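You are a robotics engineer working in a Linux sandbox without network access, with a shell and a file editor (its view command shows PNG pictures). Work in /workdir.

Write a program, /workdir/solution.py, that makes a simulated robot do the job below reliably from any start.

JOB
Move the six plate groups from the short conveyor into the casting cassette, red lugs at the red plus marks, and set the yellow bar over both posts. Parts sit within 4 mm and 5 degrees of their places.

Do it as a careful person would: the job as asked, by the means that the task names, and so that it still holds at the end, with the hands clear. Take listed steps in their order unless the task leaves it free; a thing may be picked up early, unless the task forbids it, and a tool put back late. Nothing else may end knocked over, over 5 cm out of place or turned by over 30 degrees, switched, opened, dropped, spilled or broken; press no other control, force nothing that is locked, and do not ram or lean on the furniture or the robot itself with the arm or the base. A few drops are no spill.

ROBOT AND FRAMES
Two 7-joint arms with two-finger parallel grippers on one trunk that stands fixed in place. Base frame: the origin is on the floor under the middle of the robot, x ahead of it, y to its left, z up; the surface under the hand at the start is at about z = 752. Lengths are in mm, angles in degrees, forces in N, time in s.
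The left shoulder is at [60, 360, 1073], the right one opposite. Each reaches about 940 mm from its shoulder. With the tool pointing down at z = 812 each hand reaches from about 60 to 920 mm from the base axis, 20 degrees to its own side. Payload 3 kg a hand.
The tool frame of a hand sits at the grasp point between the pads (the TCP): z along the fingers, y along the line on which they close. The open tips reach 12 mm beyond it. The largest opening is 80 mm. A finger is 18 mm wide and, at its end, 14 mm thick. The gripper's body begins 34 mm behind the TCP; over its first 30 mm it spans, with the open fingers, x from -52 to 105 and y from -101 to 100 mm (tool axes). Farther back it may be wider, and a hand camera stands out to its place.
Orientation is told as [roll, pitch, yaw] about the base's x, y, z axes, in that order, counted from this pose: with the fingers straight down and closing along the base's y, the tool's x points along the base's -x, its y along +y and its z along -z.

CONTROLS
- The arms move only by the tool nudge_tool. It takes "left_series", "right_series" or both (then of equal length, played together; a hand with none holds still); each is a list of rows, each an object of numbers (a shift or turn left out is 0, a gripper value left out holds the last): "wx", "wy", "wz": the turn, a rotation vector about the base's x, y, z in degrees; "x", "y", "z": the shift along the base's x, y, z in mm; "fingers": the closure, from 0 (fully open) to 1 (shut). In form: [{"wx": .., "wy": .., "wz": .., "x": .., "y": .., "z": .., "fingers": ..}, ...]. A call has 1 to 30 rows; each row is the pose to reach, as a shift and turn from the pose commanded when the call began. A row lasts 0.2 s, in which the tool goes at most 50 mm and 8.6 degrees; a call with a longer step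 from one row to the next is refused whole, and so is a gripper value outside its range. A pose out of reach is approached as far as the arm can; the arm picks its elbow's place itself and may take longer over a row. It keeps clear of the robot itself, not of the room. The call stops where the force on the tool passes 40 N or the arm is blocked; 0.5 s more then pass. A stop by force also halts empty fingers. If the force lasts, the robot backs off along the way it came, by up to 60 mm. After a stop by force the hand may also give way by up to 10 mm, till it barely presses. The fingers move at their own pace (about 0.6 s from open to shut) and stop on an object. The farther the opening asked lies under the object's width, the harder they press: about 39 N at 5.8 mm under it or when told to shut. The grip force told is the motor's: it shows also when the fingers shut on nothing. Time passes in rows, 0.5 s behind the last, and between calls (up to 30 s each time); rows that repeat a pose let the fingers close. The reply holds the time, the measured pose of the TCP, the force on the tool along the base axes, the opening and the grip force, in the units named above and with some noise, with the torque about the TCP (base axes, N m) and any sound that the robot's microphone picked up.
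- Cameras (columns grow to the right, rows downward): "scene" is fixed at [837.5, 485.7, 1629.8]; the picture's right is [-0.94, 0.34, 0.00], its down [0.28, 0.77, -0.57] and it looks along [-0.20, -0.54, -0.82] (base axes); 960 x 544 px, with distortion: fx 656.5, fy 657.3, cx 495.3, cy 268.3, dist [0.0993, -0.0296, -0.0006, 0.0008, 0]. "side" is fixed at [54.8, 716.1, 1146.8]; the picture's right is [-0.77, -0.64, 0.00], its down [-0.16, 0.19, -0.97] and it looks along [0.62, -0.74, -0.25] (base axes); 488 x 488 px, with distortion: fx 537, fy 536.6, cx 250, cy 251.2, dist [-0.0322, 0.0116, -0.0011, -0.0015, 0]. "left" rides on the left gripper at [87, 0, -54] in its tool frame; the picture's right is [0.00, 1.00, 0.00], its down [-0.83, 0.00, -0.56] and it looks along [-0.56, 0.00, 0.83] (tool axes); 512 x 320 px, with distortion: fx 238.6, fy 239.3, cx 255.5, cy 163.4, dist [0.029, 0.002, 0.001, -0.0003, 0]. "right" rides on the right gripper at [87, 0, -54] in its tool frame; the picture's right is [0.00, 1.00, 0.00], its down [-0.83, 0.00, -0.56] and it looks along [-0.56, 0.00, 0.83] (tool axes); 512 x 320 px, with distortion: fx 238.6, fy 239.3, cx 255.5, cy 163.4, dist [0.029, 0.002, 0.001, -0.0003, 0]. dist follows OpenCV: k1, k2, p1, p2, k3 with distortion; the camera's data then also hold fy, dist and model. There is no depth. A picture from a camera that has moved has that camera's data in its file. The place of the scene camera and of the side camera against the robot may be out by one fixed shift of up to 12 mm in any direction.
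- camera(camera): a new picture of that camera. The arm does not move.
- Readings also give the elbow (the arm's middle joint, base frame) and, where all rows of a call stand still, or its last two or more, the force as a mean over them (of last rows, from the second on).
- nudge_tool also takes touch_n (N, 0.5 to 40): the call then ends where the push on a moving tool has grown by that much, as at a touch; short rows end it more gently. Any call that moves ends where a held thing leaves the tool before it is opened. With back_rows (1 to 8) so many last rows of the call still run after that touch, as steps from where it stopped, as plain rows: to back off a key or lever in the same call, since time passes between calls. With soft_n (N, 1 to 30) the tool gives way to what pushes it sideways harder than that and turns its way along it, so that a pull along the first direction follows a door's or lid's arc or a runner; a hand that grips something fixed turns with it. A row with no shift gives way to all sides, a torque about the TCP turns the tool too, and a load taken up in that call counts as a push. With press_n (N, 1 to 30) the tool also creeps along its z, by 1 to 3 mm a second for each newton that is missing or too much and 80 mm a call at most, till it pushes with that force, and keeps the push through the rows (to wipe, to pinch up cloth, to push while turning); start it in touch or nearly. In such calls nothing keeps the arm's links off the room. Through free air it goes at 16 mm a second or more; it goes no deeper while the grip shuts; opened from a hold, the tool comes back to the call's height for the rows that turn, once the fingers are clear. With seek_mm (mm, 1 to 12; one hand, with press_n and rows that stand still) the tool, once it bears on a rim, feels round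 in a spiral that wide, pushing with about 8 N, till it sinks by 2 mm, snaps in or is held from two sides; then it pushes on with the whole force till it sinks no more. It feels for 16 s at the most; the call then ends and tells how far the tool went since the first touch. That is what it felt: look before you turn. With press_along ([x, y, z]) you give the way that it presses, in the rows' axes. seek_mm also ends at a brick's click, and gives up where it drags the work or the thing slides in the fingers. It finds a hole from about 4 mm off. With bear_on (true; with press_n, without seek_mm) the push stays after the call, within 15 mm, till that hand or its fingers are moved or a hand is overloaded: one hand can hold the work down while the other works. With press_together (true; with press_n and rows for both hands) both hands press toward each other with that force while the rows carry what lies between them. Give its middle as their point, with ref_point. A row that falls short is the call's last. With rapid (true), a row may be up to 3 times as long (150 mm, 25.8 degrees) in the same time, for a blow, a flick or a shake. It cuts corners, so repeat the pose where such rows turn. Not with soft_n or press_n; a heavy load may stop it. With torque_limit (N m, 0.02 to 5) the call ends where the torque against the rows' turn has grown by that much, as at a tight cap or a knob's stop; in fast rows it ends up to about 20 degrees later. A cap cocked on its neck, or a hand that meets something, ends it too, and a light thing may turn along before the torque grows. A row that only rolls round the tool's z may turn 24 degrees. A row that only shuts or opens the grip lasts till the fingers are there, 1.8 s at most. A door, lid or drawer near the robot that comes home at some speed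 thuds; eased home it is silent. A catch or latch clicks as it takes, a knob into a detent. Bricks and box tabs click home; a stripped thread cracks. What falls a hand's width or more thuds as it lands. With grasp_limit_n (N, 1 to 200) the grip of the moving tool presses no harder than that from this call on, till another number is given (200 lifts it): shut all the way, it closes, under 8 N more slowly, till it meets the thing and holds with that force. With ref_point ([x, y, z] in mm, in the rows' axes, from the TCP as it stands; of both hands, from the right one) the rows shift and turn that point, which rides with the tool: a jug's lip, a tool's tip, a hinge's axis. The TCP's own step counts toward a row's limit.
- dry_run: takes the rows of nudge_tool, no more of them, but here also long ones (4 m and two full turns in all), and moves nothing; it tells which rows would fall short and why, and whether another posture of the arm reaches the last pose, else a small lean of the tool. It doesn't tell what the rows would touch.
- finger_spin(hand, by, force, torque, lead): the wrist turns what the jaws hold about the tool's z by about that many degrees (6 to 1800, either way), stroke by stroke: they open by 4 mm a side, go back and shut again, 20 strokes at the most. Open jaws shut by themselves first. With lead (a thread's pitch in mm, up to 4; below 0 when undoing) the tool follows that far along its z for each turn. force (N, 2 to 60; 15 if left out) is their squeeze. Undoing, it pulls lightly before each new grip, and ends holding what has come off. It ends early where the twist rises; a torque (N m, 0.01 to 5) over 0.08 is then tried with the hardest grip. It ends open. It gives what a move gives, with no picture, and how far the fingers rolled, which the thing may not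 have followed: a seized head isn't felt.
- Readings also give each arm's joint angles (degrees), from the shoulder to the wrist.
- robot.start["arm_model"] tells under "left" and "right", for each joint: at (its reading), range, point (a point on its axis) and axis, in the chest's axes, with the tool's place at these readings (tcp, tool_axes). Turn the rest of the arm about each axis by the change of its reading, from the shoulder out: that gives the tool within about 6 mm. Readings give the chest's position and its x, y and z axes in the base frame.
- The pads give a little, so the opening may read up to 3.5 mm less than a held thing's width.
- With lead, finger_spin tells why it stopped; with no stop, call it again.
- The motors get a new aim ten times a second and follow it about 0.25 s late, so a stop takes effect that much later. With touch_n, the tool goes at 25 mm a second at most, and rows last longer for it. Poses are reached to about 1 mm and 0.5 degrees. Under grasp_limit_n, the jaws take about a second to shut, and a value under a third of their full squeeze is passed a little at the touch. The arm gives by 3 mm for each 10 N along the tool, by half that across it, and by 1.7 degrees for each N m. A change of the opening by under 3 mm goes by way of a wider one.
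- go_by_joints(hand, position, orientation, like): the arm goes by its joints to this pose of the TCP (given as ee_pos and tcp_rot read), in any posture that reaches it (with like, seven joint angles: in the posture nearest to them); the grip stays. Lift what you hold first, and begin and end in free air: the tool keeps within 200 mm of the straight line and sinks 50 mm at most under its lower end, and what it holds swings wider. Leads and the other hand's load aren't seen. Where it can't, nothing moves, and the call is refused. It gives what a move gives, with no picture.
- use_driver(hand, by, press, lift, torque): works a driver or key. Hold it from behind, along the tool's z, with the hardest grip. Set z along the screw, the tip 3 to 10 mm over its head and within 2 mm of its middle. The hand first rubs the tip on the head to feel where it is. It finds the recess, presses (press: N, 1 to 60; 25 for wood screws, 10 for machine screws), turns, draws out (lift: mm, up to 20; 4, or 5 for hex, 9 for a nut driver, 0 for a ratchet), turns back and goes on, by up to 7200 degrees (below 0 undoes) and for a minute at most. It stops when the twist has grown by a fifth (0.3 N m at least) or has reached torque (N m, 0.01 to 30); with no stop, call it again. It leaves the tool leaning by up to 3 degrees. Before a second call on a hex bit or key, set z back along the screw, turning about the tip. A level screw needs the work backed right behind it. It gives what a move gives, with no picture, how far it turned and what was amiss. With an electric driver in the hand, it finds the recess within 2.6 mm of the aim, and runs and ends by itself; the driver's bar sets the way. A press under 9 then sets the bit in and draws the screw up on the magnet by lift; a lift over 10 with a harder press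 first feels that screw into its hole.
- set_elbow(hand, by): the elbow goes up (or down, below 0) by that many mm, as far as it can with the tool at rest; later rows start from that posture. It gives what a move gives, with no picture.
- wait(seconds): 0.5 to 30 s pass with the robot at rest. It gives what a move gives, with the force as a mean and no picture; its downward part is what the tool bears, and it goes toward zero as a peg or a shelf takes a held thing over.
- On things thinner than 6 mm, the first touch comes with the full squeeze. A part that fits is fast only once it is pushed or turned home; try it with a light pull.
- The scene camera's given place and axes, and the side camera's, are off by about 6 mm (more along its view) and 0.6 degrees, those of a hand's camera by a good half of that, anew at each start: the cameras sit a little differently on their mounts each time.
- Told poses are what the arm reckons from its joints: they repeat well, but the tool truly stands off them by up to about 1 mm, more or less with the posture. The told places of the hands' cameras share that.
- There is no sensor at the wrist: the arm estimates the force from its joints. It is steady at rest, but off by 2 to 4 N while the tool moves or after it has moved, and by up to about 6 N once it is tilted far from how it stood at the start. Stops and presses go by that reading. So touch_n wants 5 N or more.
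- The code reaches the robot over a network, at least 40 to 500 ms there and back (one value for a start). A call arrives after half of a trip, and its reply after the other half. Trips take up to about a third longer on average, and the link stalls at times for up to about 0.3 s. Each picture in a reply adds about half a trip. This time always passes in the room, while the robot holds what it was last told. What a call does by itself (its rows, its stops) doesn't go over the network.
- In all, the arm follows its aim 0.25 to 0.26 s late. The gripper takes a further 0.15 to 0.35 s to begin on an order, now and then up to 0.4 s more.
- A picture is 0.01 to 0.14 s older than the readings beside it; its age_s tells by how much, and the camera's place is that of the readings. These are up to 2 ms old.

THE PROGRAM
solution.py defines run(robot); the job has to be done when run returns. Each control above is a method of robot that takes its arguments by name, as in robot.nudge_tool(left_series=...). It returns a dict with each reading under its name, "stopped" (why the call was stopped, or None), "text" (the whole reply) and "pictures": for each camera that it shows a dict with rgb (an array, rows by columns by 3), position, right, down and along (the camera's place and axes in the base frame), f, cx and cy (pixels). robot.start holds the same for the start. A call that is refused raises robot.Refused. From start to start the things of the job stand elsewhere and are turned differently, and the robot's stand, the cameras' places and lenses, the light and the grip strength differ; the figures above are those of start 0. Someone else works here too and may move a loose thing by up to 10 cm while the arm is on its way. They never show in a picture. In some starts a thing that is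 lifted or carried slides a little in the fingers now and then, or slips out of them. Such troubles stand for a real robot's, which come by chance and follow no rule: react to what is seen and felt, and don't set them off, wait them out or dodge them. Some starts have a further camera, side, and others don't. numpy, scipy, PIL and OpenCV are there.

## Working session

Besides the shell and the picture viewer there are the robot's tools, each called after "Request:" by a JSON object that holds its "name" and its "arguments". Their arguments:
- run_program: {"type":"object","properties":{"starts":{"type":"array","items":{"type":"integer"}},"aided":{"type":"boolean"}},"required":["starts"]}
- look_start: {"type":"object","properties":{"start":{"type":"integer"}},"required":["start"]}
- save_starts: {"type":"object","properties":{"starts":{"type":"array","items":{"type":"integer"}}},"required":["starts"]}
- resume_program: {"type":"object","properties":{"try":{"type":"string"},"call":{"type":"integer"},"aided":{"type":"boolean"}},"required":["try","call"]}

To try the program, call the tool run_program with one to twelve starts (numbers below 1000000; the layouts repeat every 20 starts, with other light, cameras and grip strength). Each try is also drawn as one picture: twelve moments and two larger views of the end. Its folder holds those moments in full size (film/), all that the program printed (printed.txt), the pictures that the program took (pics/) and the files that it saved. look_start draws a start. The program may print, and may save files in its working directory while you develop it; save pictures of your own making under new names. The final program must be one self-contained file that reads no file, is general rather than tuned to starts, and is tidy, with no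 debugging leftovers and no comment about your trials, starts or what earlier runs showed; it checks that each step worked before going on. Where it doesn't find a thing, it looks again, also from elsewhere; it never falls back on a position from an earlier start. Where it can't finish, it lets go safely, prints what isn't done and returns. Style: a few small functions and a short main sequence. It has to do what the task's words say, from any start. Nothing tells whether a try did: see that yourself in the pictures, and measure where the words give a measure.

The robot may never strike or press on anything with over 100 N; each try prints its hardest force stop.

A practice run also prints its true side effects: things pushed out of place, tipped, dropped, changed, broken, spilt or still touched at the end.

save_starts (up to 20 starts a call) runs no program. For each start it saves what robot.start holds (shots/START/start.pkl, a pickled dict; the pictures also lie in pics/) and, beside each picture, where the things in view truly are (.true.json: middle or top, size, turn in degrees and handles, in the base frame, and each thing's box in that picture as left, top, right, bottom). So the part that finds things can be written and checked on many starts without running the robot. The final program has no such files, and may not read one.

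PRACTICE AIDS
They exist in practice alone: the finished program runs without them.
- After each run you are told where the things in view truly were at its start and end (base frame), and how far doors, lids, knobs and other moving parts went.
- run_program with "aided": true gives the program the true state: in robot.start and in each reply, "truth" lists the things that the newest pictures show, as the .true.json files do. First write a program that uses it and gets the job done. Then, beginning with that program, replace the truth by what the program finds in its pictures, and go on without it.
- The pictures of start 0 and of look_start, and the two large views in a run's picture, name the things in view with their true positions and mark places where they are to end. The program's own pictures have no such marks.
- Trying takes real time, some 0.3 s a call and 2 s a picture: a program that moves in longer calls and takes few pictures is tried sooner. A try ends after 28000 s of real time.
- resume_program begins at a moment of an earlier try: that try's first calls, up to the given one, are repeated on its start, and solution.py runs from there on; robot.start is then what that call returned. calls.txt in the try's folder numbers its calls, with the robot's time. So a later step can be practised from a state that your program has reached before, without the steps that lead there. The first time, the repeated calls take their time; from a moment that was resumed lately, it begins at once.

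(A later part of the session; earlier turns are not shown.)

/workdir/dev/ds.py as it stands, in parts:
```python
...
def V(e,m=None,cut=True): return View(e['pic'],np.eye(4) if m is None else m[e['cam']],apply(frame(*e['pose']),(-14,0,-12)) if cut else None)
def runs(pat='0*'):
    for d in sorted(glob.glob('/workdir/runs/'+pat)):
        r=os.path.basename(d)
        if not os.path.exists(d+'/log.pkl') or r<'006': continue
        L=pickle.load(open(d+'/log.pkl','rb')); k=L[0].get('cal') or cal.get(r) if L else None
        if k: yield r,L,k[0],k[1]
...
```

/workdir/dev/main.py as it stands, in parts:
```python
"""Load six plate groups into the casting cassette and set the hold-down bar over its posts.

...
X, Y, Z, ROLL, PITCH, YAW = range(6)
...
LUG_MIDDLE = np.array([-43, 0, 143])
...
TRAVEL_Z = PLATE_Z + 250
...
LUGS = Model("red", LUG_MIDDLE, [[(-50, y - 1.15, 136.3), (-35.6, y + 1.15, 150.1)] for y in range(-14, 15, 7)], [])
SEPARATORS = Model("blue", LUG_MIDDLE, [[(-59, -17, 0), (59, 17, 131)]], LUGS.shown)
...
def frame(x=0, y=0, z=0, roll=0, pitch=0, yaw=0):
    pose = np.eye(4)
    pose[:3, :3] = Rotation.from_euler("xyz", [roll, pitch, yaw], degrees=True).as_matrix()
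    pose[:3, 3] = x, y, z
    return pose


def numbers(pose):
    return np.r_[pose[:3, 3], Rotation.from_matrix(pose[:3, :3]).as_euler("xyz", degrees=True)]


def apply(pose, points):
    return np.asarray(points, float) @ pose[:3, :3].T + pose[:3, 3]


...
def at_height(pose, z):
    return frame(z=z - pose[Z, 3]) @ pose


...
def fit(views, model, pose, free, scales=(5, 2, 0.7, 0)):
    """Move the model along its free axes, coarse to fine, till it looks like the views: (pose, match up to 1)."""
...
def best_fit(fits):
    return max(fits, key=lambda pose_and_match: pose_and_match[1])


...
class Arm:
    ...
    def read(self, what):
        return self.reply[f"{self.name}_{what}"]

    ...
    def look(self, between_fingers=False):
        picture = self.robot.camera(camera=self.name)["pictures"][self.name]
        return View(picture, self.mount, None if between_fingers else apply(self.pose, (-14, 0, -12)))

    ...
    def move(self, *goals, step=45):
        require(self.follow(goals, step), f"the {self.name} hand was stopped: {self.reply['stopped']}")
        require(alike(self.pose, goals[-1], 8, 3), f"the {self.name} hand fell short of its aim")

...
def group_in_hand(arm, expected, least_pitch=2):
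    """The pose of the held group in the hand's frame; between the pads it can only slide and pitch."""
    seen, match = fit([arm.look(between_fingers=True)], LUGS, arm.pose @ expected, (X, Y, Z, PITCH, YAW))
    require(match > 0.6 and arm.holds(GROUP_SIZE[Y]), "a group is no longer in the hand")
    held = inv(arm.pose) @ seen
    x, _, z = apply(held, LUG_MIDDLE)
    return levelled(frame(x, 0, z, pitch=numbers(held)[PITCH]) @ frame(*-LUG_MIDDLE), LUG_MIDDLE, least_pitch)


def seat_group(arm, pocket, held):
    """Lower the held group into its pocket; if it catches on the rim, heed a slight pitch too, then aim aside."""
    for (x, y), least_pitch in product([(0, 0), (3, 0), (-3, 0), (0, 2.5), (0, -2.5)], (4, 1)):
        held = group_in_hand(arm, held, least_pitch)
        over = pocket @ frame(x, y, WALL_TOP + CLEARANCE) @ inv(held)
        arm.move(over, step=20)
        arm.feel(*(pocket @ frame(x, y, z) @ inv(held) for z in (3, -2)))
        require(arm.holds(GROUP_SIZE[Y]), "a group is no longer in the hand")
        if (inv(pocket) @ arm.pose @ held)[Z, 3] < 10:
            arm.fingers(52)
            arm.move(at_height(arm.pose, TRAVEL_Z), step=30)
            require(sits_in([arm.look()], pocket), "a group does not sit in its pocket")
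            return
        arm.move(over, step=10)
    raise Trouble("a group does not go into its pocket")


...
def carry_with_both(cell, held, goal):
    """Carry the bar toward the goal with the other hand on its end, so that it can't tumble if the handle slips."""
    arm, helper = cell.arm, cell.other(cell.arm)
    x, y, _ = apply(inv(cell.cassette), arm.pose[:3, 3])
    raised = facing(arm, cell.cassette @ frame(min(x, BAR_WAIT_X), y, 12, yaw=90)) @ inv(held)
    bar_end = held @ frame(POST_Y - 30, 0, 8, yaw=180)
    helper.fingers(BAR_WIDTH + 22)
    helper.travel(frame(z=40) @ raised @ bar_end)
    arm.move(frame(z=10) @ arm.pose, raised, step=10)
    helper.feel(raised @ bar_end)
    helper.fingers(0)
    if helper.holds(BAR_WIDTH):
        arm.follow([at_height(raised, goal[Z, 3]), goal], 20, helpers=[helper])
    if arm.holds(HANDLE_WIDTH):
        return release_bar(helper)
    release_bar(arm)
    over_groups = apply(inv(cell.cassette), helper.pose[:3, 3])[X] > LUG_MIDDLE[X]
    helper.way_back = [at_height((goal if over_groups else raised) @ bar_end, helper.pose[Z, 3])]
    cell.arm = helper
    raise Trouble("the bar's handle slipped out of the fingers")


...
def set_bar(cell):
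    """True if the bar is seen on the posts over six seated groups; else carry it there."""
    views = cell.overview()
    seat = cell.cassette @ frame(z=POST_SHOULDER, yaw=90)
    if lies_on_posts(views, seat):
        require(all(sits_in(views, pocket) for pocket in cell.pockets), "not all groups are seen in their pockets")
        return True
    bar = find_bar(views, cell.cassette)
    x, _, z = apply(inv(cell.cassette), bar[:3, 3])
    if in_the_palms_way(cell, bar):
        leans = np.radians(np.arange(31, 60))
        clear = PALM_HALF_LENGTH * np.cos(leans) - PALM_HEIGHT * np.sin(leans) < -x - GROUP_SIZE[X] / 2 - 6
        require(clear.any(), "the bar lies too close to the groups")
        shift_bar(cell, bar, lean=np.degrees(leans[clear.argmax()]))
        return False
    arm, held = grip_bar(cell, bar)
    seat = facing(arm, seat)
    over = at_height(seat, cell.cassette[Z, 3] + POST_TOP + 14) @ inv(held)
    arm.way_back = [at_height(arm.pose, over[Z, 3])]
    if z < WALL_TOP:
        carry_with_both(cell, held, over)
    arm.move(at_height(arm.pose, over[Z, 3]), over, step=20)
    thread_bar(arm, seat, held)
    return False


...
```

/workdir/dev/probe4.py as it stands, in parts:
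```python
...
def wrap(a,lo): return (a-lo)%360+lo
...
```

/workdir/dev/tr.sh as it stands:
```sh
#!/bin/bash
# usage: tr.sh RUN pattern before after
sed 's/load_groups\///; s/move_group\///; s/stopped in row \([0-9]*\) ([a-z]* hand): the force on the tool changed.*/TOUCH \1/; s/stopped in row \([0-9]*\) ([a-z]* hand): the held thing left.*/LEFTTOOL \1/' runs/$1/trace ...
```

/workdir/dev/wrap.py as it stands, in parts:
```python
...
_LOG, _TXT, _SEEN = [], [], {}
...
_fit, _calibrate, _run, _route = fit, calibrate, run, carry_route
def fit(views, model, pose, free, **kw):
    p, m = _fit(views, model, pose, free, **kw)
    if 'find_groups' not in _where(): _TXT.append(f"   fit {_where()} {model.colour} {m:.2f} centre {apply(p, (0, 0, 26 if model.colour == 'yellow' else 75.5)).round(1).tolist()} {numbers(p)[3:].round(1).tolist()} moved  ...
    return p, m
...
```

```bash
cd /workdir && dev/tr.sh 041_start1099 '.' | awk '/LEFTTOOL/{f=1} f' | grep -v "find_groups\|sits_in\|picture" | sed 's/pick_group\/best_fit\/measure_group\/measure_group/pg/' | sed -n 1,135p | cut -c1-165
```

```text
202.9 #66 move_group right n21 [663.0, -300.0, 997.0] [0.0, 0.0, -0.8] F [-0.6, -0.6, 0.5] gap 0.0 30.1 LEFTTOOL 8
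      truth ('red-', (663.0, -300.0, 873.0), -1.0, 0)
204.2 #67  right n3 [663.0, -300.0, 997.0] [0.0, 0.0, -0.8] F [-0.5, -0.5, 0.5] gap 0.0 30.0  
206.0 #68  right n6 [662.6, -299.8, 1052.0] [0.0, 0.0, -0.8] F [-0.5, 0.9, -1.6] gap 0.0 30.5  
209.7 #69 load_groups right n15 [508.6, -160.3, 1171.8] [-0.1, 8.0, -0.3] F [-0.1, -0.1, 0.5] gap 0.0 30.0  
213.0 #71 load_groups right n12 [438.8, -149.6, 1282.0] [0.1, 9.7, -0.4] F [-0.6, 0.2, -0.4] gap 0.0 30.3  
217.5 #73 load_groups right n18 [400.3, -520.6, 1180.4] [0.0, 0.4, 0.0] F [-1.3, 0.9, -0.6] gap 0.0 30.2  
222.1 #74 load_groups left n20 [509.8, 60.4, 1171.7] [-0.1, 7.9, -0.2] F [-1.2, -1.1, -0.6] gap 80.1 0.0  
225.4 #76 load_groups left n12 [440.1, 49.5, 1282.7] [0.0, 9.9, -0.5] F [2.2, 0.5, -1.1] gap 80.1 0.2  
257.4 #78 pick_group left n4 [440.1, 49.5, 1282.7] [0.0, 9.9, -0.5] F [0.7, -1.1, 0.3] gap 59.8 0.1  
261.5 #79 pick_group left n17 [618.8, 99.8, 1002.7] [0.0, 0.4, -1.5] F [0.9, -1.9, -0.1] gap 59.8 0.1  
   fit pg/fit red 0.97 centre [670.5, 101.3, 876.9] [0.6, -4.5, -0.3] moved [12.6, 4.1, 0.7, 0.6, -4.5, 1.6]
   fit pg/best_fit/fit blue 0.85 centre [666.2, 100.4, 873.9] [-0.2, -0.7, -0.3] moved [1.7, -0.4, 0.5, -0.2, -0.7, 0.0]
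   fit pg/fit red 0.96 centre [665.6, 100.4, 873.2] [0.0, 0.0, -0.6] moved [0.1, -0.2, -0.2, 0.0, 0.0, -0.3]
   group pick_group/best_fit/measure_group 1.39 centre [665.6, 100.4, 873.2] [0.0, 0.0, -0.6]
   fit pg/fit red 0.97 centre [670.5, 101.3, 876.9] [0.6, -4.5, -0.3] moved [12.6, 4.1, 0.7, 0.6, -4.5, 1.6]
   fit pg/best_fit/fit blue 0.85 centre [666.2, 100.4, 873.9] [-0.2, -0.7, -0.3] moved [1.7, -0.4, 0.5, -0.2, -0.7, 0.0]
   fit pg/fit red 0.96 centre [665.6, 100.4, 873.2] [0.0, 0.0, -0.6] moved [0.1, -0.2, -0.2, 0.0, 0.0, -0.3]
   group pick_group/best_fit/measure_group 1.39 centre [665.6, 100.4, 873.2] [0.0, 0.0, -0.6]
268.4 #81 pick_group left n27 [665.3, 100.3, 919.3] [0.2, 0.1, -1.0] F [0.3, 0.4, 0.8] gap 59.8 0.0  
270.4 #82 pick_group left n4 [665.0, 100.7, 919.3] [0.0, 0.0, -0.8] F [0.8, 0.0, 0.3] gap 38.1 41.9  
      truth ('red-', (665.0, 100.0, 873.0), -1.0, 0)
   route [[190, 152, 117, -1], [85, 152, 117, -1], [65, 120, 72, -21], [65, 120, 57, -21], [0, 120, 57, -21], [0, 120, 57, -150], [0, 120, 57, -180]]
275.4 #83 move_group left n21 [540.3, 69.9, 945.9] [0.1, -0.1, -20.8] F [2.7, 0.3, -11.5] gap 38.1 41.8  
      truth ('red-', (541.0, 69.0, 900.0), -21.0, 0)
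282.0 #84 move_group left n30 [474.7, 70.3, 931.1] [0.0, -0.1, -89.2] F [0.6, 0.1, -10.9] gap 38.1 41.3  
      truth ('red-', (474.0, 69.0, 885.0), -89.0, 0)
285.9 #85 move_group left n16 [474.8, 70.4, 930.6] [-0.1, -0.3, 179.8] F [1.4, -0.5, -11.2] gap 38.1 41.6  
      truth ('red-', (473.0, 70.0, 885.0), 180.0, 0)
      truth ('red-', (473.0, 71.0, 885.0), 180.0, 0)
   fit seat_group/group_in_hand/fit red 0.67 centre [481.4, 71.0, 883.7] [-0.1, 6.9, 179.6] moved [-16.4, -0.5, 0.3, 0.0, 7.2, -0.2]
287.8 #87 seat_group left n4 [473.7, 69.0, 932.9] [0.2, -7.0, 179.3] F [0.6, 0.1, -13.2] gap 38.1 42.1  
      truth ('red-', (467.0, 69.0, 887.0), 179.0, 7)
289.7 #88 seat_group left n19 [474.3, 69.7, 916.4] [0.1, -7.4, 179.6] F [3.2, 0.6, -12.6] gap 38.1 41.9 TOUCH 7
      truth ('red-', (467.0, 70.0, 871.0), 180.0, 8)
291.4 #89 seat_group left n5 [473.0, 70.1, 931.7] [-0.2, -6.9, -179.9] F [1.5, -0.7, -13.2] gap 38.1 41.6  
      truth ('red-', (466.0, 70.0, 886.0), -180.0, 7)
   fit seat_group/group_in_hand/fit red 0.70 centre [479.6, 70.3, 879.9] [-0.2, 5.3, -179.7] moved [-12.0, 0.0, -4.3, 0.0, 5.0, 0.2]
293.3 #91 seat_group left n4 [473.1, 69.9, 937.3] [0.1, -12.3, 179.6] F [2.8, -0.3, -13.8] gap 38.1 41.8  
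      truth ('red-', (462.0, 70.0, 892.0), 180.0, 12)
295.6 #92 seat_group left n18 [473.7, 70.3, 912.3] [0.1, -12.6, 179.5] F [0.9, -1.0, -11.3] gap 38.1 41.8 TOUCH 8
      truth ('red-', (462.0, 70.0, 868.0), 179.0, 13)
297.4 #93 seat_group left n6 [472.3, 69.6, 936.5] [0.1, -12.1, 179.5] F [1.6, 0.0, -12.7] gap 38.1 42.0  
      truth ('red-', (461.0, 69.0, 892.0), 179.0, 12)
   fit seat_group/group_in_hand/fit red 0.65 centre [477.0, 69.3, 883.0] [0.1, 1.8, 179.8] moved [-5.0, 0.1, -1.3, 0.0, 1.7, 0.2]
299.3 #95 seat_group left n4 [469.1, 70.0, 938.3] [-0.2, -13.4, -179.9] F [0.7, 0.9, -11.4] gap 38.1 41.8  
      truth ('red-', (457.0, 70.0, 894.0), -180.0, 14)
301.6 #96 seat_group left n18 [469.4, 70.0, 912.8] [-0.1, -14.1, -179.9] F [0.8, -0.2, -10.3] gap 38.1 42.0 TOUCH 8
      truth ('red-', (456.0, 70.0, 868.0), -180.0, 15)
303.5 #97 seat_group left n6 [468.6, 70.0, 938.1] [0.0, -13.9, 179.7] F [1.6, -0.1, -11.3] gap 38.1 41.6  
      truth ('red-', (456.0, 70.0, 893.0), 180.0, 14)
   fit seat_group/group_in_hand/fit red 0.65 centre [473.5, 69.7, 881.6] [0.0, 2.8, 179.9] moved [-5.6, 0.2, -2.7, 0.0, 2.8, 0.2]
305.4 #99 seat_group left n4 [469.4, 70.4, 940.8] [0.3, -16.5, 179.2] F [0.9, -2.1, -12.0] gap 38.1 41.6  
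      truth ('red-', (455.0, 70.0, 897.0), 179.0, 17)
308.0 #100 seat_group left n18 [470.7, 70.0, 910.9] [-0.1, -17.0, 179.7] F [1.3, 1.3, -8.1] gap 38.1 41.6 TOUCH 10
      truth ('red-', (455.0, 70.0, 867.0), 180.0, 18)
310.0 #101 seat_group left n7 [469.2, 70.2, 941.2] [-0.2, -16.6, 179.7] F [1.4, -0.7, -12.3] gap 38.1 41.5  
      truth ('red-', (454.0, 70.0, 897.0), 180.0, 17)
   fit seat_group/group_in_hand/fit red 0.70 centre [468.7, 70.2, 885.5] [-0.2, -2.2, 179.8] moved [5.8, 0.2, 1.0, 0.0, -2.3, 0.2]
311.9 #103 seat_group left n4 [475.9, 69.3, 940.2] [0.2, -14.7, 179.6] F [-0.4, -0.9, -11.4] gap 38.1 41.7  
      truth ('red-', (462.0, 69.0, 896.0), 180.0, 15)
314.4 #104 seat_group left n18 [476.5, 69.7, 910.5] [0.1, -14.4, 179.6] F [2.9, -0.6, -9.4] gap 38.1 42.2 TOUCH 9
      truth ('red-', (463.0, 70.0, 866.0), 180.0, 15)
316.3 #105 seat_group left n6 [476.3, 70.2, 940.2] [0.1, -14.2, -179.9] F [1.1, -0.3, -11.9] gap 38.1 41.8  
      truth ('red-', (463.0, 70.0, 896.0), -180.0, 15)
   fit seat_group/group_in_hand/fit red 0.66 centre [476.8, 69.9, 886.5] [0.1, -1.3, -179.5] moved [3.3, 0.3, 2.0, 0.0, -1.6, 0.4]
318.2 #107 seat_group left n4 [475.6, 69.8, 938.0] [-0.1, -13.0, 179.8] F [2.7, 0.2, -11.4] gap 38.1 41.4  
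      truth ('red-', (463.0, 70.0, 893.0), 180.0, 14)
320.6 #108 seat_group left n18 [476.6, 70.1, 911.0] [-0.1, -13.1, 179.8] F [3.0, 0.0, -11.9] gap 38.1 41.9 TOUCH 9
      truth ('red-', (464.0, 70.0, 866.0), 180.0, 14)
322.5 #109 seat_group left n6 [475.1, 69.5, 938.4] [-0.1, -12.8, 179.8] F [1.0, -2.2, -12.5] gap 38.1 42.2  
      truth ('red-', (463.0, 70.0, 894.0), 180.0, 14)
   fit seat_group/group_in_hand/fit red 0.65 centre [481.9, 69.4, 880.9] [-0.1, 4.6, 179.8] moved [-10.9, 0.1, -3.6, 0.0, 4.6, 0.0]
324.4 #111 seat_group left n4 [472.9, 68.0, 942.1] [0.1, -17.2, 179.4] F [1.0, -1.5, -10.9] gap 38.1 41.9  
      truth ('red-', (457.0, 68.0, 899.0), 179.0, 18)
327.0 #112 seat_group left n18 [472.8, 68.1, 909.8] [-0.3, -17.4, 179.6] F [2.6, -0.2, -10.2] gap 38.1 41.9 TOUCH 10
      truth ('red-', (457.0, 68.0, 866.0), 180.0, 19)
329.0 #113 seat_group left n7 [472.2, 67.3, 942.2] [0.5, -17.5, 179.9] F [-0.4, -1.5, -11.0] gap 38.1 42.1  
      truth ('red-', (456.0, 67.0, 899.0), 180.0, 19)
   fit seat_group/group_in_hand/fit red 0.65 centre [473.7, 66.2, 883.9] [0.5, -0.4, -179.4] moved [0.9, 0.6, -0.4, 0.0, -0.3, 0.6]
331.0 #115 seat_group left n4 [473.8, 67.0, 942.5] [0.1, -17.4, 179.6] F [1.5, 1.4, -11.8] gap 38.1 41.6  
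      truth ('red-', (458.0, 67.0, 899.0), 180.0, 18)
333.6 #116 seat_group left n18 [473.3, 68.4, 909.9] [-0.1, -17.1, 179.6] F [1.9, 1.4, -10.8] gap 38.1 41.7 TOUCH 10
      truth ('red-', (458.0, 68.0, 866.0), 180.0, 18)
335.7 #117 seat_group left n7 [472.5, 66.5, 942.1] [0.0, -17.1, 179.6] F [2.3, -0.5, -12.3] gap 38.1 42.1  
      truth ('red-', (457.0, 67.0, 898.0), 180.0, 18)
   fit seat_group/group_in_hand/fit red 0.71 centre [465.3, 66.7, 889.9] [-0.0, -7.8, 179.5] moved [19.4, -0.2, 6.8, -0.0, -7.8, -0.1]
337.6 #119 seat_group left n4 [474.8, 72.9, 937.6] [-0.1, -9.4, 179.9] F [1.4, -0.9, -11.6] gap 38.1 41.8  
      truth ('red-', (465.0, 73.0, 892.0), 180.0, 10)
339.8 #120 seat_group left n18 [474.9, 71.6, 914.1] [0.0, -9.2, 179.9] F [1.9, -2.1, -12.0] gap 38.1 41.6 TOUCH 8
      truth ('red-', (465.0, 71.0, 869.0), 180.0, 10)
341.7 #121 seat_group left n6 [474.6, 73.4, 936.8] [-0.1, -9.2, 179.9] F [1.2, 0.1, -11.9] gap 38.1 42.6  
      truth ('red-', (465.0, 73.0, 891.0), 180.0, 10)
   fit seat_group/group_in_hand/fit red 0.70 centre [479.6, 73.4, 882.6] [-0.1, 3.5, -180.0] moved [-9.4, 0.0, -1.4, -0.0, 3.4, 0.1]
343.6 #123 seat_group left n4 [473.1, 72.8, 939.3] [0.2, -12.7, 179.3] F [0.0, 0.3, -10.6] gap 38.1 41.6  
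      truth ('red-', (461.0, 73.0, 894.0), 179.0, 14)
346.0 #124 seat_group left n18 [473.3, 71.9, 912.2] [0.2, -12.7, 179.3] F [1.6, 0.3, -10.3] gap 38.1 41.7 TOUCH 9
      truth ('red-', (461.0, 72.0, 867.0), 179.0, 14)
347.8 #125 seat_group left n6 [473.0, 73.0, 939.1] [-0.2, -12.7, 179.9] F [1.5, -0.8, -13.1] gap 38.1 42.2  
      truth ('red-', (461.0, 73.0, 894.0), 180.0, 14)
349.1 #126  left n3 [473.0, 73.0, 938.9] [-0.2, -12.7, 179.9] F [1.2, -0.9, -12.7] gap 38.1 42.1  
355.7 #127  left n30 [536.7, 70.1, 1081.8] [0.0, -0.7, -27.9] F [0.4, -0.1, -12.4] gap 38.1 42.3  
      truth ('red-', (538.0, 69.0, 1035.0), -28.0, 2)
361.0 #128  left n23 [665.1, 100.7, 990.7] [0.0, 0.0, -0.6] F [0.3, 0.1, -11.0] gap 38.1 41.4  
      truth ('red-', (666.0, 100.0, 944.0), -1.0, 1)
365.1 #129  left n30 [665.1, 100.4, 920.3] [0.0, 0.2, -0.6] F [1.6, -0.4, -12.8] gap 38.1 42.1 TOUCH 18
      truth ('red-', (665.0, 100.0, 874.0), -1.0, 0)
366.8 #130  left n4 [665.1, 100.4, 920.3] [0.0, 0.2, -0.6] F [1.9, -2.1, 0.8] gap 53.9 0.0  
      truth ('red-', (666.0, 100.0, 873.0), -1.0, 0)
369.2 #131  left n9 [664.8, 100.7, 1052.2] [0.0, 0.2, -0.6] F [3.9, 0.4, 0.2] gap 53.9 0.1  
372.5 #132 load_groups left n13 [545.0, 159.3, 1172.3] [0.0, 7.9, -0.2] F [2.9, 0.6, 0.3] gap 53.9 0.0  
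375.7 #134 load_groups left n12 [475.1, 150.1, 1282.1] [0.1, 9.9, -0.1] F [1.5, 0.8, 0.9] gap 53.9 0.0  
380.2 #136 load_groups left n18 [400.3, 520.3, 1179.8] [0.0, 0.2, -0.2] F [1.8, -0.8, 0.4] gap 53.9 0.1  
384.1 #137 load_groups right n16 [542.7, -260.2, 1171.7] [0.0, 7.7, -0.3] F [-1.3, -0.7, -1.2] gap 0.0 30.4  
387.4 #139 load_groups right n12 [473.1, -249.9, 1281.8] [-0.1, 10.1, -0.4] F [0.0, -0.1, -0.8] gap 0.0 30.4  
419.6 #141 pick_group right n4 [473.1, -250.0, 1281.8] [-0.1, 10.0, -0.4] F [0.3, 0.7, -0.1] gap 60.2 0.0  
423.7 #142 pick_group right n17 [616.9, -300.2, 1002.2] [0.3, 0.2, 3.6] F [-0.8, 1.3, -0.6] gap 60.2 0.0  
   fit pg/fit red 0.91 centre [671.2, -300.0, 881.8] [0.3, -8.7, -2.4] moved [20.8, -4.4, 8.0, 0.3, -8.7, -6.0]
   fit pg/best_fit/fit blue 0.74 centre [661.9, -300.0, 874.7] [0.0, -0.3, -2.4] moved [0.8, 0.1, 0.3, 0.0, -0.3, -0.0]
   fit pg/fit red 0.91 centre [661.8, -300.0, 874.2] [0.0, 0.0, -2.4] moved [0.4, -0.0, -0.2, 0.0, 0.0, -0.0]
   group pick_group/best_fit/measure_group 1.28 centre [661.8, -300.0, 874.2] [0.0, 0.0, -2.4]
   fit pg/fit red 0.91 centre [671.2, -300.0, 881.8] [0.3, -8.7, -2.4] moved [20.8, -4.4, 8.0, 0.3, -8.7, -6.0]
   fit pg/best_fit/fit blue 0.74 centre [661.9, -300.0, 874.7] [0.0, -0.3, -2.4] moved [0.8, 0.1, 0.3, 0.0, -0.3, -0.0]
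   fit pg/fit red 0.91 centre [661.8, -300.0, 874.2] [0.0, 0.0, -2.4] moved [0.4, -0.0, -0.2, 0.0, 0.0, -0.0]
   group pick_group/best_fit/measure_group 1.28 centre [661.8, -300.0, 874.2] [0.0, 0.0, -2.4]
430.2 #144 pick_group right n25 [662.0, -299.9, 926.4] [0.0, 0.1, -2.1] F [-0.2, -0.3, -0.3] gap 60.2 0.1  
432.1 #145 pick_group right n4 [662.1, -299.7, 926.6] [0.0, 0.1, -2.0] F [-0.9, -0.4, 2.3] gap 38.1 41.7  
   route [[189, -249, 117, -2], [85, -249, 117, -2], [65, -200, 72, 18], [65, -200, 57, 18], [0, -185, 57, 18], [0, -185, 57, 150], [0, -200, 57, -180]]
437.1 #146 move_group right n21 [538.7, -250.9, 951.1] [-0.2, 0.1, 17.5] F [0.2, 0.5, -13.5] gap 38.1 42.2  
      truth ('red-', (540.0, -251.0, 898.0), 18.0, 0)
443.7 #147 move_group right n30 [473.4, -234.9, 937.6] [0.0, -0.4, 79.7] F [-1.6, -0.6, -12.6] gap 38.1 42.1  
      truth ('red-', (474.0, -234.0, 884.0), 80.0, 1)
447.7 #148 move_group right n17 [473.5, -249.8, 936.7] [-0.2, -0.2, 179.8] F [0.4, 0.0, -12.3] gap 37.8 42.3  
      truth ('red-', (473.0, -250.0, 884.0), 180.0, 0)
   fit seat_group/group_in_hand/fit red 0.86 centre [469.8, -250.1, 887.0] [-0.2, -3.5, 179.6] moved [7.9, 0.5, 3.0, -0.0, -3.3, -0.2]
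```

```bash
cd /workdir && cat dev/ds.py dev/mont.py; python - <<'E'
import pickle
L=pickle.load(open('runs/041_start1099/log.pkl','rb'))
print([(i,e['cam']) for i,e in enumerate(L) if 'group_in_hand' in e['tag']])
E
```

```text
import pickle,sys,time,glob,os; sys.path.insert(0,'/workdir/dev')
from main import *
import main
np.set_printoptions(suppress=True,linewidth=200)
cal=pickle.load(open('/workdir/dev/cal.pkl','rb'))
def V(e,m=None,cut=True): return View(e['pic'],np.eye(4) if m is None else m[e['cam']],apply(frame(*e['pose']),(-14,0,-12)) if cut else None)
def runs(pat='0*'):
    for d in sorted(glob.glob('/workdir/runs/'+pat)):
        r=os.path.basename(d)
        if not os.path.exists(d+'/log.pkl') or r<'006': continue
        L=pickle.load(open(d+'/log.pkl','rb')); k=L[0].get('cal') or cal.get(r) if L else None
        if k: yield r,L,k[0],k[1]
def bar_truth(e):
    t=[t for t in e['truth'] or [] if 'hold' in t['name']]
    return t and t[0]['tilt']<2 and frame(*t[0]['centre'],yaw=t[0]['yaw'])@frame(z=-26)
import pickle,cv2,numpy as np,sys
L=pickle.load(open(sys.argv[1]+'/log.pkl','rb'))
sel=sys.argv[2].split(',') if len(sys.argv)>2 else None
ims=[]
for i,e in enumerate(L):
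    if sel and e['tag'] not in sel and str(i) not in sel: continue
    m=e['pic']['rgb'][...,::-1].copy()
    m=cv2.resize(m,(512,320),interpolation=cv2.INTER_AREA)
    cv2.putText(m,f"{i} {e['tag']}",(5,22),0,0.7,(0,255,255),2); ims.append(m)
n=4 if len(ims)>6 else 3
while len(ims)%n: ims.append(ims[0]*0)
cv2.imwrite('/workdir/dbg/m.png',np.vstack([np.hstack(ims[r*n:r*n+n]) for r in range(len(ims)//n)]))
[(17, 'right'), (25, 'left'), (26, 'left'), (27, 'left'), (28, 'left'), (29, 'left'), (30, 'left'), (31, 'left'), (32, 'left'), (33, 'left'), (34, 'left'), (40, 'right'), (43, 'left'), (46, 'left'), (49, 'left'), (52, 'right')]
```

```bash
cd /workdir && python dev/mont.py runs/041_start1099 17,25,28,40,43,46
```

```text
(no output)
```

View /workdir/dbg/m.png

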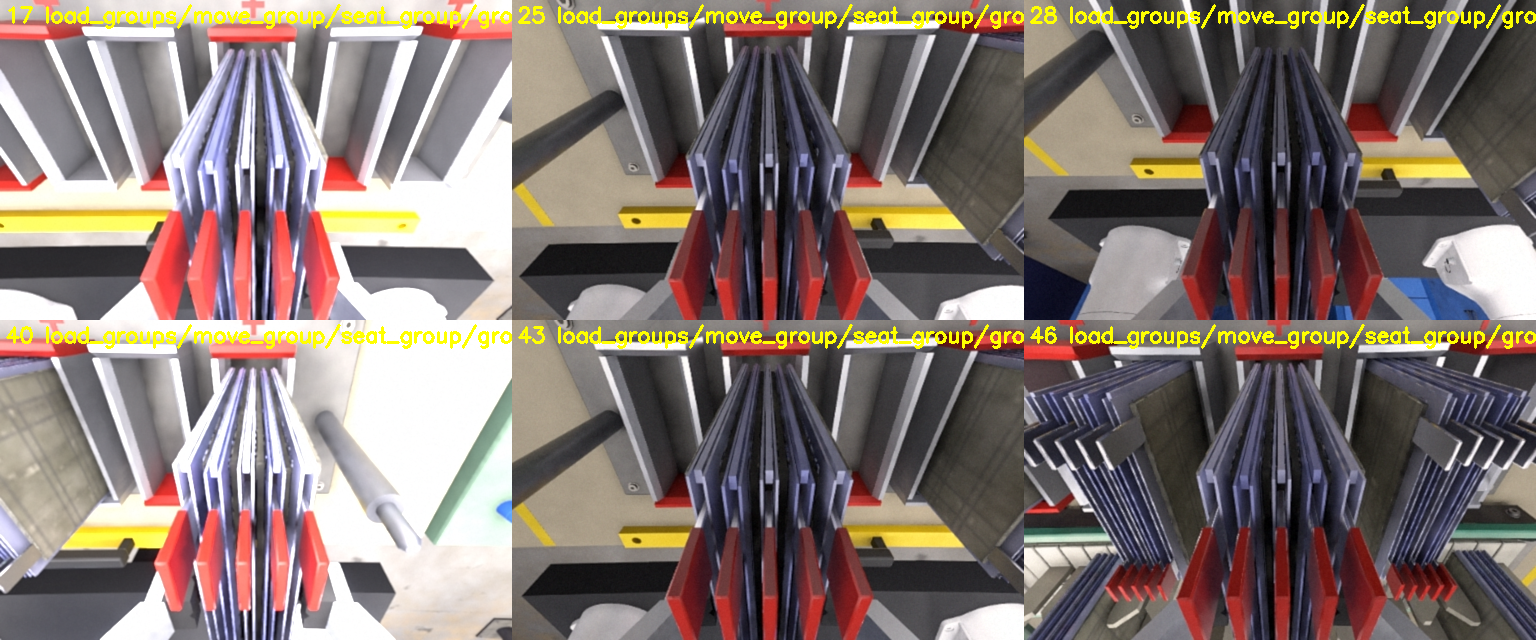

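```bash
cd /workdir && cat > dev/t42.py <<'E'
from ds import *
import pickle
D=[]
for r,L,c,m in runs():
    if r<'011': continue
    for i,e in enumerate(L):
        if 'group_in_hand' not in e['tag'] or not e['truth']: continue
        hand=frame(*e['pose'])
        T=[t for t in e['truth'] if 'plate group' in t['name']]
        if not T: continue
        t=min(T,key=lambda t:norm(np.subtract(t['centre'],apply(hand,(0,0,-48)))))
        d=apply(inv(hand),t['centre'])
        if norm(d-(0,0,-50))>25: continue
        D.append(dict(r=r,i=i,e=e,m=m,d=d,tilt=t['tilt'],hp=e['pose'][4]))
pickle.dump(D,open('/tmp/inhand.pkl','wb')); print(len(D))
for x in D:
    if abs(x['d'][0])>2.5 or x['d'][2]<-55: print(x['r'],x['i'],x['d'].round(1),x['tilt'],round(x['hp'],1))
E
cd dev && python t42.py
```

```text
353
011_start11 64 [-15.8  -0.1 -53.6] 12 0.1
011_start11 65 [-15.5  -0.1 -53.8] 1 -11.0
011_start11 66 [-14.2   0.3 -54.7] 0 -9.6
011_start11 67 [-14.6  -0.  -54.8] 1 -9.3
011_start11 68 [-14.3  -0.4 -54.4] 2 -8.7
011_start11 69 [-13.9  -0.7 -54.6] 0 -9.6
011_start11 76 [-16.7  -0.1 -54.6] 12 0.0
011_start11 77 [-15.7  -0.4 -54.4] 0 -10.8
011_start11 78 [-14.2  -0.5 -55.4] 0 -9.9
011_start11 79 [-15.1   0.4 -55.2] 1 -9.0
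011_start11 80 [-14.9   0.  -60.2] 0 -8.7
011_start11 81 [-14.3  -1.  -60.9] 0 -8.2
011_start11 100 [-14.1  -0.8 -52.8] 10 0.1
011_start11 101 [-13.3  -0.2 -52.7] 1 -8.8
011_start11 102 [-12.3  -0.1 -53. ] 1 -8.3
011_start11 103 [-11.6  -0.3 -53.1] 1 -7.5
011_start11 104 [-12.3  -0.4 -53.7] 1 -7.2
011_start11 105 [-10.7  -0.4 -53.9] 1 -7.9
012_start14 17 [  3.4  -0.  -54.4] 0 -0.2
012_start14 18 [  2.6   0.4 -55. ] 1 0.2
014_start0 22 [ -4.6   0.7 -47.2] 2 -0.3
014_start0 23 [ -4.7  -0.3 -48.1] 3 -0.2
014_start0 24 [ -5.6   0.1 -47.1] 3 -0.2
014_start0 42 [ -3.3  -0.3 -47.3] 2 0.0
014_start0 43 [ -4.1  -0.9 -48.1] 2 0.3
014_start0 44 [ -3.3  -0.2 -48. ] 2 0.3
014_start0 52 [-13.    0.2 -53.6] 10 0.1
014_start0 53 [-12.4   0.1 -54.3] 2 -8.3
014_start1 22 [ -4.   -0.7 -49.5] 2 -0.3
014_start1 30 [ -5.7   0.2 -55.5] 4 0.2
014_start3 30 [ -3.6   0.3 -62.7] 3 0.1
014_start3 31 [ -3.   -0.4 -63.1] 1 -1.8
014_start3 40 [-12.4  -0.4 -51.7] 9 -0.1
014_start3 41 [-14.4  -0.1 -60.9] 0 -7.5
014_start3 42 [-15.6   1.  -60.1] 1 -6.2
014_start3 53 [ -5.2  -0.5 -56.5] 3 -0.1
014_start3 66 [ -3.1  -0.  -50.1] 2 -0.1
014_start3 76 [ -4.4   0.9 -49.8] 4 -0.1
015_start0 22 [ -4.5   0.5 -48.2] 3 -0.1
015_start0 62 [ -3.9  -0.7 -47.9] 1 -0.2
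015_start0 63 [ -4.2  -0.5 -48.1] 1 0.1
015_start0 64 [ -3.7   0.  -48. ] 1 -0.1
015_start0 72 [ -3.9   0.1 -48.6] 3 -0.2
015_start0 73 [ -4.3   0.  -48.9] 3 -0.2
015_start0 82 [ -6.6   0.6 -57. ] 3 0.1
015_start0 83 [ -6.2   0.5 -56.7] 3 -0.3
015_start0 84 [ -6.1   0.6 -56.1] 3 -0.3
015_start1 25 [-13.5   0.5 -52.5] 9 0.1
015_start1 26 [-13.8  -0.2 -52.8] 0 -9.4
015_start1 34 [ -4.8   1.6 -55.4] 3 -0.1
015_start1 35 [ -4.2  -0.4 -56. ] 1 -2.5
015_start12 32 [  7.9   1.3 -51.1] 8 0.7
040_start1099 34 [  0.8  -0.1 -60.3] 0 -0.1
040_start1099 35 [  0.8   0.2 -60.5] 0 -0.2
040_start49 20 [ -3.   -0.2 -59.4] 0 -0.1
040_start49 21 [ -2.1  -0.4 -60.1] 1 -0.1
040_start49 22 [ -2.8   0.1 -59.7] 3 -3.2
040_start49 34 [ -2.5   0.6 -45. ] 0 0.1
041_start4 23 [  0.2  -0.6 -56.3] 1 -0.3
```

```bash
cd /workdir/dev && cat > t43.py <<'E'
from ds import *
import pickle, sys
from multiprocessing import Pool
D=pickle.load(open('/tmp/inhand.pkl','rb'))
def true_pitch(x):
    g=x['d'][0]/-1.35
    return min((-x['hp']+x['tilt'],-x['hp']-x['tilt']),key=lambda p:abs(p-g))
def variants(x):
    e=x['e']; hand=frame(*e['pose']); v=V(e,x['m'],cut=False); out={}
    exp=hand@frame(z=-125)
    P=lambda p:numbers(inv(hand)@p)[PITCH]
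    F=(X,Y,Z,PITCH,YAW)
    a,m=fit([v],LUGS,exp,F); out['now']=(P(a),m)
    b,mb=fit([v],LUGS,exp,(X,Y,Z,YAW)); out['fixed']=(0,mb)
    c,mc=fit([v],LUGS,b,F,scales=(0.7,0)); out['fine']=(P(c),mc)
    s,ms=fit([v],SEPARATORS,b,(PITCH,),scales=(6,3,2)); out['blue']=(P(s),ms)
    s2,ms=fit([v],SEPARATORS,a,(PITCH,),scales=(6,3,2)); out['blue2']=(P(s2),ms)
    v.chroma['red']=v.hue['red'].clip(0,0.8)
    a,m=fit([v],LUGS,exp,F); out['hue']=(P(a),m)
    return out
if __name__=='__main__':
    with Pool(2) as p: R=p.map(variants,D)
    pickle.dump(R,open('/tmp/inhandR.pkl','wb'))
    T=np.array([true_pitch(x) for x in D])
    for k in R[0]:
        e=np.array([r[k][0] for r in R])-T; m=np.array([r[k][1] for r in R])
        print(k,'mean',e.mean().round(2),'sd',e.std().round(2),'>2:',(abs(e)>2).sum(),'>4:',(abs(e)>4).sum(),'max',abs(e).max().round(1),'match min/med',m.min().round(2),np.median(m).round(2))
    for x,r,t in zip(D,R,T):
        if abs(r['now'][0]-t)>2.5: print(x['r'],x['i'],round(t,1),{k:(round(float(a),1),round(float(b),2)) for k,(a,b) in r.items()})
E
time OMP_NUM_THREADS=1 python t43.py
```

```text
now mean -0.7 sd 1.23 >2: 31 >4: 7 max 7.3 match min/med 0.64 0.89
fixed mean -0.9 sd 2.62 >2: 46 >4: 27 max 12.0 match min/med 0.66 0.89
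fine mean -0.82 sd 0.77 >2: 21 >4: 3 max 4.9 match min/med 0.68 0.89
blue mean -0.78 sd 1.02 >2: 45 >4: 2 max 6.7 match min/med 0.11 0.55
blue2 mean -0.77 sd 1.14 >2: 48 >4: 5 max 5.3 match min/med 0.1 0.55
hue mean -0.74 sd 1.03 >2: 33 >4: 1 max 4.1 match min/med 0.69 0.86
011_start11 105 8.9 {'now': (6.0, 0.86), 'fixed': (0.0, 0.85), 'fine': (6.1, 0.87), 'blue': (4.4, 0.55), 'blue2': (5.1, 0.55), 'hue': (5.5, 0.83)}
011_start4 29 1.2 {'now': (-1.7, 0.79), 'fixed': (0.0, 0.77), 'fine': (-1.2, 0.78), 'blue': (-1.3, 0.66), 'blue2': (-1.4, 0.65), 'hue': (-1.6, 0.75)}
013_start19 23 0.0 {'now': (-3.7, 0.91), 'fixed': (0.0, 0.95), 'fine': (-0.3, 0.96), 'blue': (-1.1, 0.23), 'blue2': (-2.6, 0.23), 'hue': (-0.1, 0.93)}
014_start0 70 1.0 {'now': (-1.6, 0.95), 'fixed': (0.0, 0.95), 'fine': (-1.2, 0.95), 'blue': (-0.3, 0.63), 'blue2': (-0.2, 0.62), 'hue': (0.8, 0.93)}
026_start1099 20 0.1 {'now': (-3.3, 0.87), 'fixed': (0.0, 0.86), 'fine': (-3.4, 0.87), 'blue': (-0.8, 0.37), 'blue2': (-4.2, 0.31), 'hue': (-3.4, 0.88)}
026_start1099 21 0.6 {'now': (-2.7, 0.8), 'fixed': (0.0, 0.8), 'fine': (-3.5, 0.81), 'blue': (-1.9, 0.45), 'blue2': (-3.1, 0.41), 'hue': (-2.6, 0.8)}
026_start1099 22 -0.6 {'now': (-3.2, 0.82), 'fixed': (0.0, 0.82), 'fine': (-3.3, 0.84), 'blue': (-2.7, 0.45), 'blue2': (-3.8, 0.38), 'hue': (-3.9, 0.83)}
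026_start49 20 1.3 {'now': (-2.3, 0.85), 'fixed': (0.0, 0.84), 'fine': (-1.7, 0.85), 'blue': (-1.7, 0.42), 'blue2': (-1.6, 0.4), 'hue': (-2.6, 0.82)}
040_start1099 17 1.5 {'now': (-1.1, 0.93), 'fixed': (0.0, 0.91), 'fine': (-0.2, 0.91), 'blue': (-1.1, 0.35), 'blue2': (-1.4, 0.33), 'hue': (-1.4, 0.9)}
040_start1099 20 0.4 {'now': (-3.0, 0.84), 'fixed': (0.0, 0.84), 'fine': (-2.6, 0.86), 'blue': (-0.4, 0.4), 'blue2': (-3.8, 0.35), 'hue': (-2.5, 0.84)}
040_start1099 21 0.4 {'now': (-2.5, 0.83), 'fixed': (0.0, 0.83), 'fine': (-2.6, 0.82), 'blue': (-0.2, 0.48), 'blue2': (-3.5, 0.43), 'hue': (-2.3, 0.82)}
040_start1099 25 -1.1 {'now': (-3.6, 0.78), 'fixed': (0.0, 0.79), 'fine': (-2.9, 0.8), 'blue': (-2.1, 0.48), 'blue2': (-3.8, 0.47), 'hue': (-3.3, 0.77)}
040_start1099 31 0.2 {'now': (4.3, 0.7), 'fixed': (0.0, 0.72), 'fine': (0.0, 0.87), 'blue': (-0.7, 0.22), 'blue2': (-0.1, 0.22), 'hue': (-0.8, 0.87)}
041_start1099 25 0.3 {'now': (5.9, 0.68), 'fixed': (0.0, 0.71), 'fine': (0.1, 0.92), 'blue': (-0.5, 0.21), 'blue2': (1.0, 0.19), 'hue': (-0.8, 0.92)}
041_start1099 26 -0.1 {'now': (5.8, 0.7), 'fixed': (0.0, 0.71), 'fine': (-0.0, 0.96), 'blue': (-0.4, 0.14), 'blue2': (1.0, 0.12), 'hue': (-0.6, 0.94)}
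041_start1099 27 0.1 {'now': (6.8, 0.66), 'fixed': (0.0, 0.71), 'fine': (-0.2, 0.94), 'blue': (0.3, 0.12), 'blue2': (3.3, 0.1), 'hue': (-0.6, 0.94)}
041_start1099 29 -0.4 {'now': (6.6, 0.66), 'fixed': (0.0, 0.67), 'fine': (-0.3, 0.9), 'blue': (0.4, 0.12), 'blue2': (4.9, 0.11), 'hue': (-0.6, 0.94)}
041_start1099 30 -0.8 {'now': (5.3, 0.64), 'fixed': (0.0, 0.77), 'fine': (-0.4, 0.93), 'blue': (0.1, 0.13), 'blue2': (3.5, 0.12), 'hue': (-1.4, 0.94)}
041_start1099 34 -0.8 {'now': (6.5, 0.67), 'fixed': (0.0, 0.93), 'fine': (-1.5, 0.94), 'blue': (-1.2, 0.16), 'blue2': (2.5, 0.13), 'hue': (-2.5, 0.93)}
041_start1099 40 0.2 {'now': (-3.4, 0.86), 'fixed': (0.0, 0.85), 'fine': (-4.7, 0.87), 'blue': (-1.9, 0.4), 'blue2': (-4.4, 0.39), 'hue': (-3.4, 0.86)}
real	1m57.525s
user	3m49.723s
sys	0m0.379s
```

```bash
cd /workdir/dev && cat > t44.py <<'E'
from t43 import *
def variants(x):
    e=x['e']; hand=frame(*e['pose']); v=V(e,x['m'],cut=False); out={}
    exp=hand@frame(z=-122 if x['d'][2]>-50 else -128)
    P=lambda p:numbers(inv(hand)@p)[PITCH]
    F=(X,Y,Z,PITCH,YAW)
    a,m=fit([v],LUGS,exp,F); out['now']=(P(a),m)
    a,m=fit([v],LUGS,exp,F,scales=(2,0.7,0)); out['s2']=(P(a),m)
    a,m=fit([v],LUGS,exp,F,scales=(0.7,0)); out['s07']=(P(a),m)
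    a,m=fit([v],LUGS,exp,F,scales=(1.5,0.7,0.3,0)); out['s15']=(P(a),m)
    out['best now,s07']=max(out['now'],out['s07'],key=lambda t:t[1])
    out['best s2,s07']=max(out['s2'],out['s07'],key=lambda t:t[1])
    return out
if __name__=='__main__':
    with Pool(2) as p: R=p.map(variants,D)
    T=np.array([true_pitch(x) for x in D])
    best=np.array([max(m for _,m in r.values()) for r in R])
    for k in R[0]:
        e=np.array([r[k][0] for r in R])-T; m=np.array([r[k][1] for r in R])
        print(k,'mean',e.mean().round(2),'sd',e.std().round(2),'>2:',(abs(e)>2).sum(),'>4:',(abs(e)>4).sum(),'max',abs(e).max().round(1),'match min/med',m.min().round(2),np.median(m).round(2),'stuck',(m<best-0.05).sum())
    for x,r,t in zip(D,R,T):
        if abs(r['best now,s07'][0]-t)>2.5 or abs(r['s2'][0]-t)>2.5: print(x['r'],x['i'],round(t,1),{k:(round(float(a),1),round(float(b),2)) for k,(a,b) in r.items()})
E
time OMP_NUM_THREADS=1 python t44.py
```

```text
now mean -0.65 sd 1.53 >2: 32 >4: 7 max 13.1 match min/med 0.64 0.89 stuck 9
s2 mean -0.82 sd 0.8 >2: 28 >4: 1 max 4.0 match min/med 0.65 0.89 stuck 6
s07 mean -0.74 sd 2.08 >2: 36 >4: 9 max 19.9 match min/med 0.64 0.89 stuck 8
s15 mean -0.83 sd 0.76 >2: 26 >4: 0 max 3.9 match min/med 0.66 0.89 stuck 0
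best now,s07 mean -0.81 sd 0.74 >2: 22 >4: 0 max 4.0 match min/med 0.71 0.9 stuck 0
best s2,s07 mean -0.82 sd 0.76 >2: 25 >4: 0 max 4.0 match min/med 0.71 0.9 stuck 0
011_start11 105 8.9 {'now': (6.2, 0.87), 's2': (6.1, 0.87), 's07': (6.1, 0.85), 's15': (6.1, 0.86), 'best now,s07': (6.2, 0.87), 'best s2,s07': (6.1, 0.87)}
011_start4 29 1.2 {'now': (-1.6, 0.79), 's2': (-1.6, 0.8), 's07': (-1.5, 0.78), 's15': (-1.6, 0.79), 'best now,s07': (-1.6, 0.79), 'best s2,s07': (-1.6, 0.8)}
014_start0 70 1.0 {'now': (-1.3, 0.95), 's2': (-1.7, 0.95), 's07': (-1.6, 0.95), 's15': (-1.5, 0.95), 'best now,s07': (-1.3, 0.95), 'best s2,s07': (-1.7, 0.95)}
017_start1 15 1.0 {'now': (-1.3, 0.88), 's2': (-1.7, 0.88), 's07': (-1.6, 0.87), 's15': (-1.9, 0.87), 'best now,s07': (-1.3, 0.88), 'best s2,s07': (-1.7, 0.88)}
026_start1099 20 0.1 {'now': (-3.5, 0.88), 's2': (-3.8, 0.87), 's07': (-3.7, 0.86), 's15': (-3.3, 0.88), 'best now,s07': (-3.5, 0.88), 'best s2,s07': (-3.8, 0.87)}
026_start1099 21 0.6 {'now': (-3.0, 0.8), 's2': (-3.0, 0.8), 's07': (-3.4, 0.8), 's15': (-2.9, 0.8), 'best now,s07': (-3.4, 0.8), 'best s2,s07': (-3.4, 0.8)}
026_start1099 22 -0.6 {'now': (-3.2, 0.84), 's2': (-3.9, 0.83), 's07': (-3.4, 0.83), 's15': (-3.5, 0.83), 'best now,s07': (-3.2, 0.84), 'best s2,s07': (-3.9, 0.83)}
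026_start49 20 1.3 {'now': (-1.9, 0.82), 's2': (-2.0, 0.85), 's07': (-2.3, 0.82), 's15': (-1.3, 0.82), 'best now,s07': (-2.3, 0.82), 'best s2,s07': (-2.0, 0.85)}
040_start1099 20 0.4 {'now': (-2.8, 0.86), 's2': (-2.4, 0.85), 's07': (-3.2, 0.84), 's15': (-3.2, 0.86), 'best now,s07': (-2.8, 0.86), 'best s2,s07': (-2.4, 0.85)}
040_start1099 21 0.4 {'now': (-1.5, 0.83), 's2': (-2.5, 0.82), 's07': (-2.8, 0.82), 's15': (-2.5, 0.83), 'best now,s07': (-1.5, 0.83), 'best s2,s07': (-2.8, 0.82)}
040_start1099 22 -0.6 {'now': (-2.4, 0.82), 's2': (-3.3, 0.83), 's07': (-2.6, 0.8), 's15': (-3.8, 0.82), 'best now,s07': (-2.4, 0.82), 'best s2,s07': (-3.3, 0.83)}
041_start0 23 1.5 {'now': (-1.1, 0.92), 's2': (-1.1, 0.92), 's07': (-1.0, 0.92), 's15': (-0.8, 0.92), 'best now,s07': (-1.0, 0.92), 'best s2,s07': (-1.1, 0.92)}
041_start1099 27 0.1 {'now': (6.2, 0.67), 's2': (-3.9, 0.77), 's07': (-0.1, 0.94), 's15': (-0.1, 0.95), 'best now,s07': (-0.1, 0.94), 'best s2,s07': (-0.1, 0.94)}
041_start1099 40 0.2 {'now': (-3.3, 0.86), 's2': (-3.3, 0.86), 's07': (-3.2, 0.86), 's15': (-3.7, 0.86), 'best now,s07': (-3.2, 0.86), 'best s2,s07': (-3.3, 0.86)}
041_start1099 43 0.5 {'now': (1.8, 0.74), 's2': (-2.8, 0.82), 's07': (0.3, 0.9), 's15': (0.3, 0.9), 'best now,s07': (0.3, 0.9), 'best s2,s07': (0.3, 0.9)}
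real	1m35.331s
user	3m3.708s
sys	0m0.393s
```

```bash
cd /workdir && python - <<'E'
p='dev/main.py'; s=open(p).read()
def rep(a,b):
    global s
    assert s.count(a)==1,(s.count(a),a)
    s=s.replace(a,b)
rep('''    seen, match = fit([arm.look(between_fingers=True)], LUGS, arm.pose @ expected, (X, Y, Z, PITCH, YAW))
''','''    views, free = [arm.look(between_fingers=True)], (X, Y, Z, PITCH, YAW)
    seen, match = best_fit(fit(views, LUGS, arm.pose @ expected, free, scales) for scales in ((5, 2, 0.7, 0), (0.7, 0)))
''')
rep("(0, -2.5)], (4, 1)):","(0, -2.5)], (5, 1)):")
rep("goal], 20, helpers=[helper])","goal], 10, helpers=[helper])")
rep("[X] > LUG_MIDDLE[X]\n","[X] > -20\n")
rep("POST_TOP + 14) @ inv(held)","POST_TOP + 25) @ inv(held)")
rep("arm.way_back = [at_height(arm.pose, over[Z, 3])]","arm.way_back = [at_height(arm.pose, TRAVEL_Z)]")
rep("arm.move(at_height(arm.pose, over[Z, 3]), over, step=20)","arm.move(at_height(arm.pose, over[Z, 3]), over, step=10)")
open(p,'w').write(s)
p='dev/wrap.py'; s=open(p).read()
rep("def fit(views, model, pose, free, **kw):\n    p, m = _fit(views, model, pose, free, **kw)","def fit(views, model, pose, free, *a, **kw):\n    p, m = _fit(views, model, pose, free, *a, **kw)")
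open(p,'w').write(s)
E
cat > dev/hook_bar.py <<'E'


def _hook(s, h, w, kw):
    """Open the handle hand at some place of the two-hand carry (first two carries)."""
    if w.endswith('carry_with_both') and kw[h + '_series'][0].get('fingers') == 1:
        s.count['carry'] = s.count.get('carry', 0) + 1
        rng = s.count.setdefault('rng', np.random.default_rng(int(abs(s.start['left_ee_pos'][0]) * 10)))
        s.count['at'] = {1: rng.uniform(-110, -55), 2: rng.uniform(-60, -10)}.get(s.count['carry'])
    if not ('left_series' in kw and 'right_series' in kw) or s.count.get('at') is None: return kw
    a = 'left' if s.last['left']['left_finger_gap'] < 23 else 'right'; b = 'right' if a == 'left' else 'left'
    rows = kw[a + '_series']
    c = _LOG[0]['cal'][0]; P = apply(inv(c), np.array(s.last[a][a + '_ee_pos']) + [[r['x'], r['y'], r['z']] for r in rows])
    ks = np.flatnonzero(P[:, 0] > s.count['at'] - 10)
    if not len(ks): return kw
    k = min(int(ks[0]), 23); s.count['at'] = None
    rows = [dict(r) for r in rows[:k + 4]]; rows += [dict(rows[-1]) for _ in range(3)]
    mine = [dict(r) for r in rows]
    mine[k]['fingers'] = 1 - 34 / 80; mine[-1]['fingers'] = 1 - 34 / 80
    _TXT.append(f'   DROP at row {k} {P[k].round()}'); s.count['fake'] = 1
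    return {a + '_series': mine, b + '_series': rows}
E
cat dev/main.py dev/wrap.py dev/hook_bar.py > solution.py; python -c "import solution"; awk 'length>120' dev/main.py
```

```text
(no output)
```

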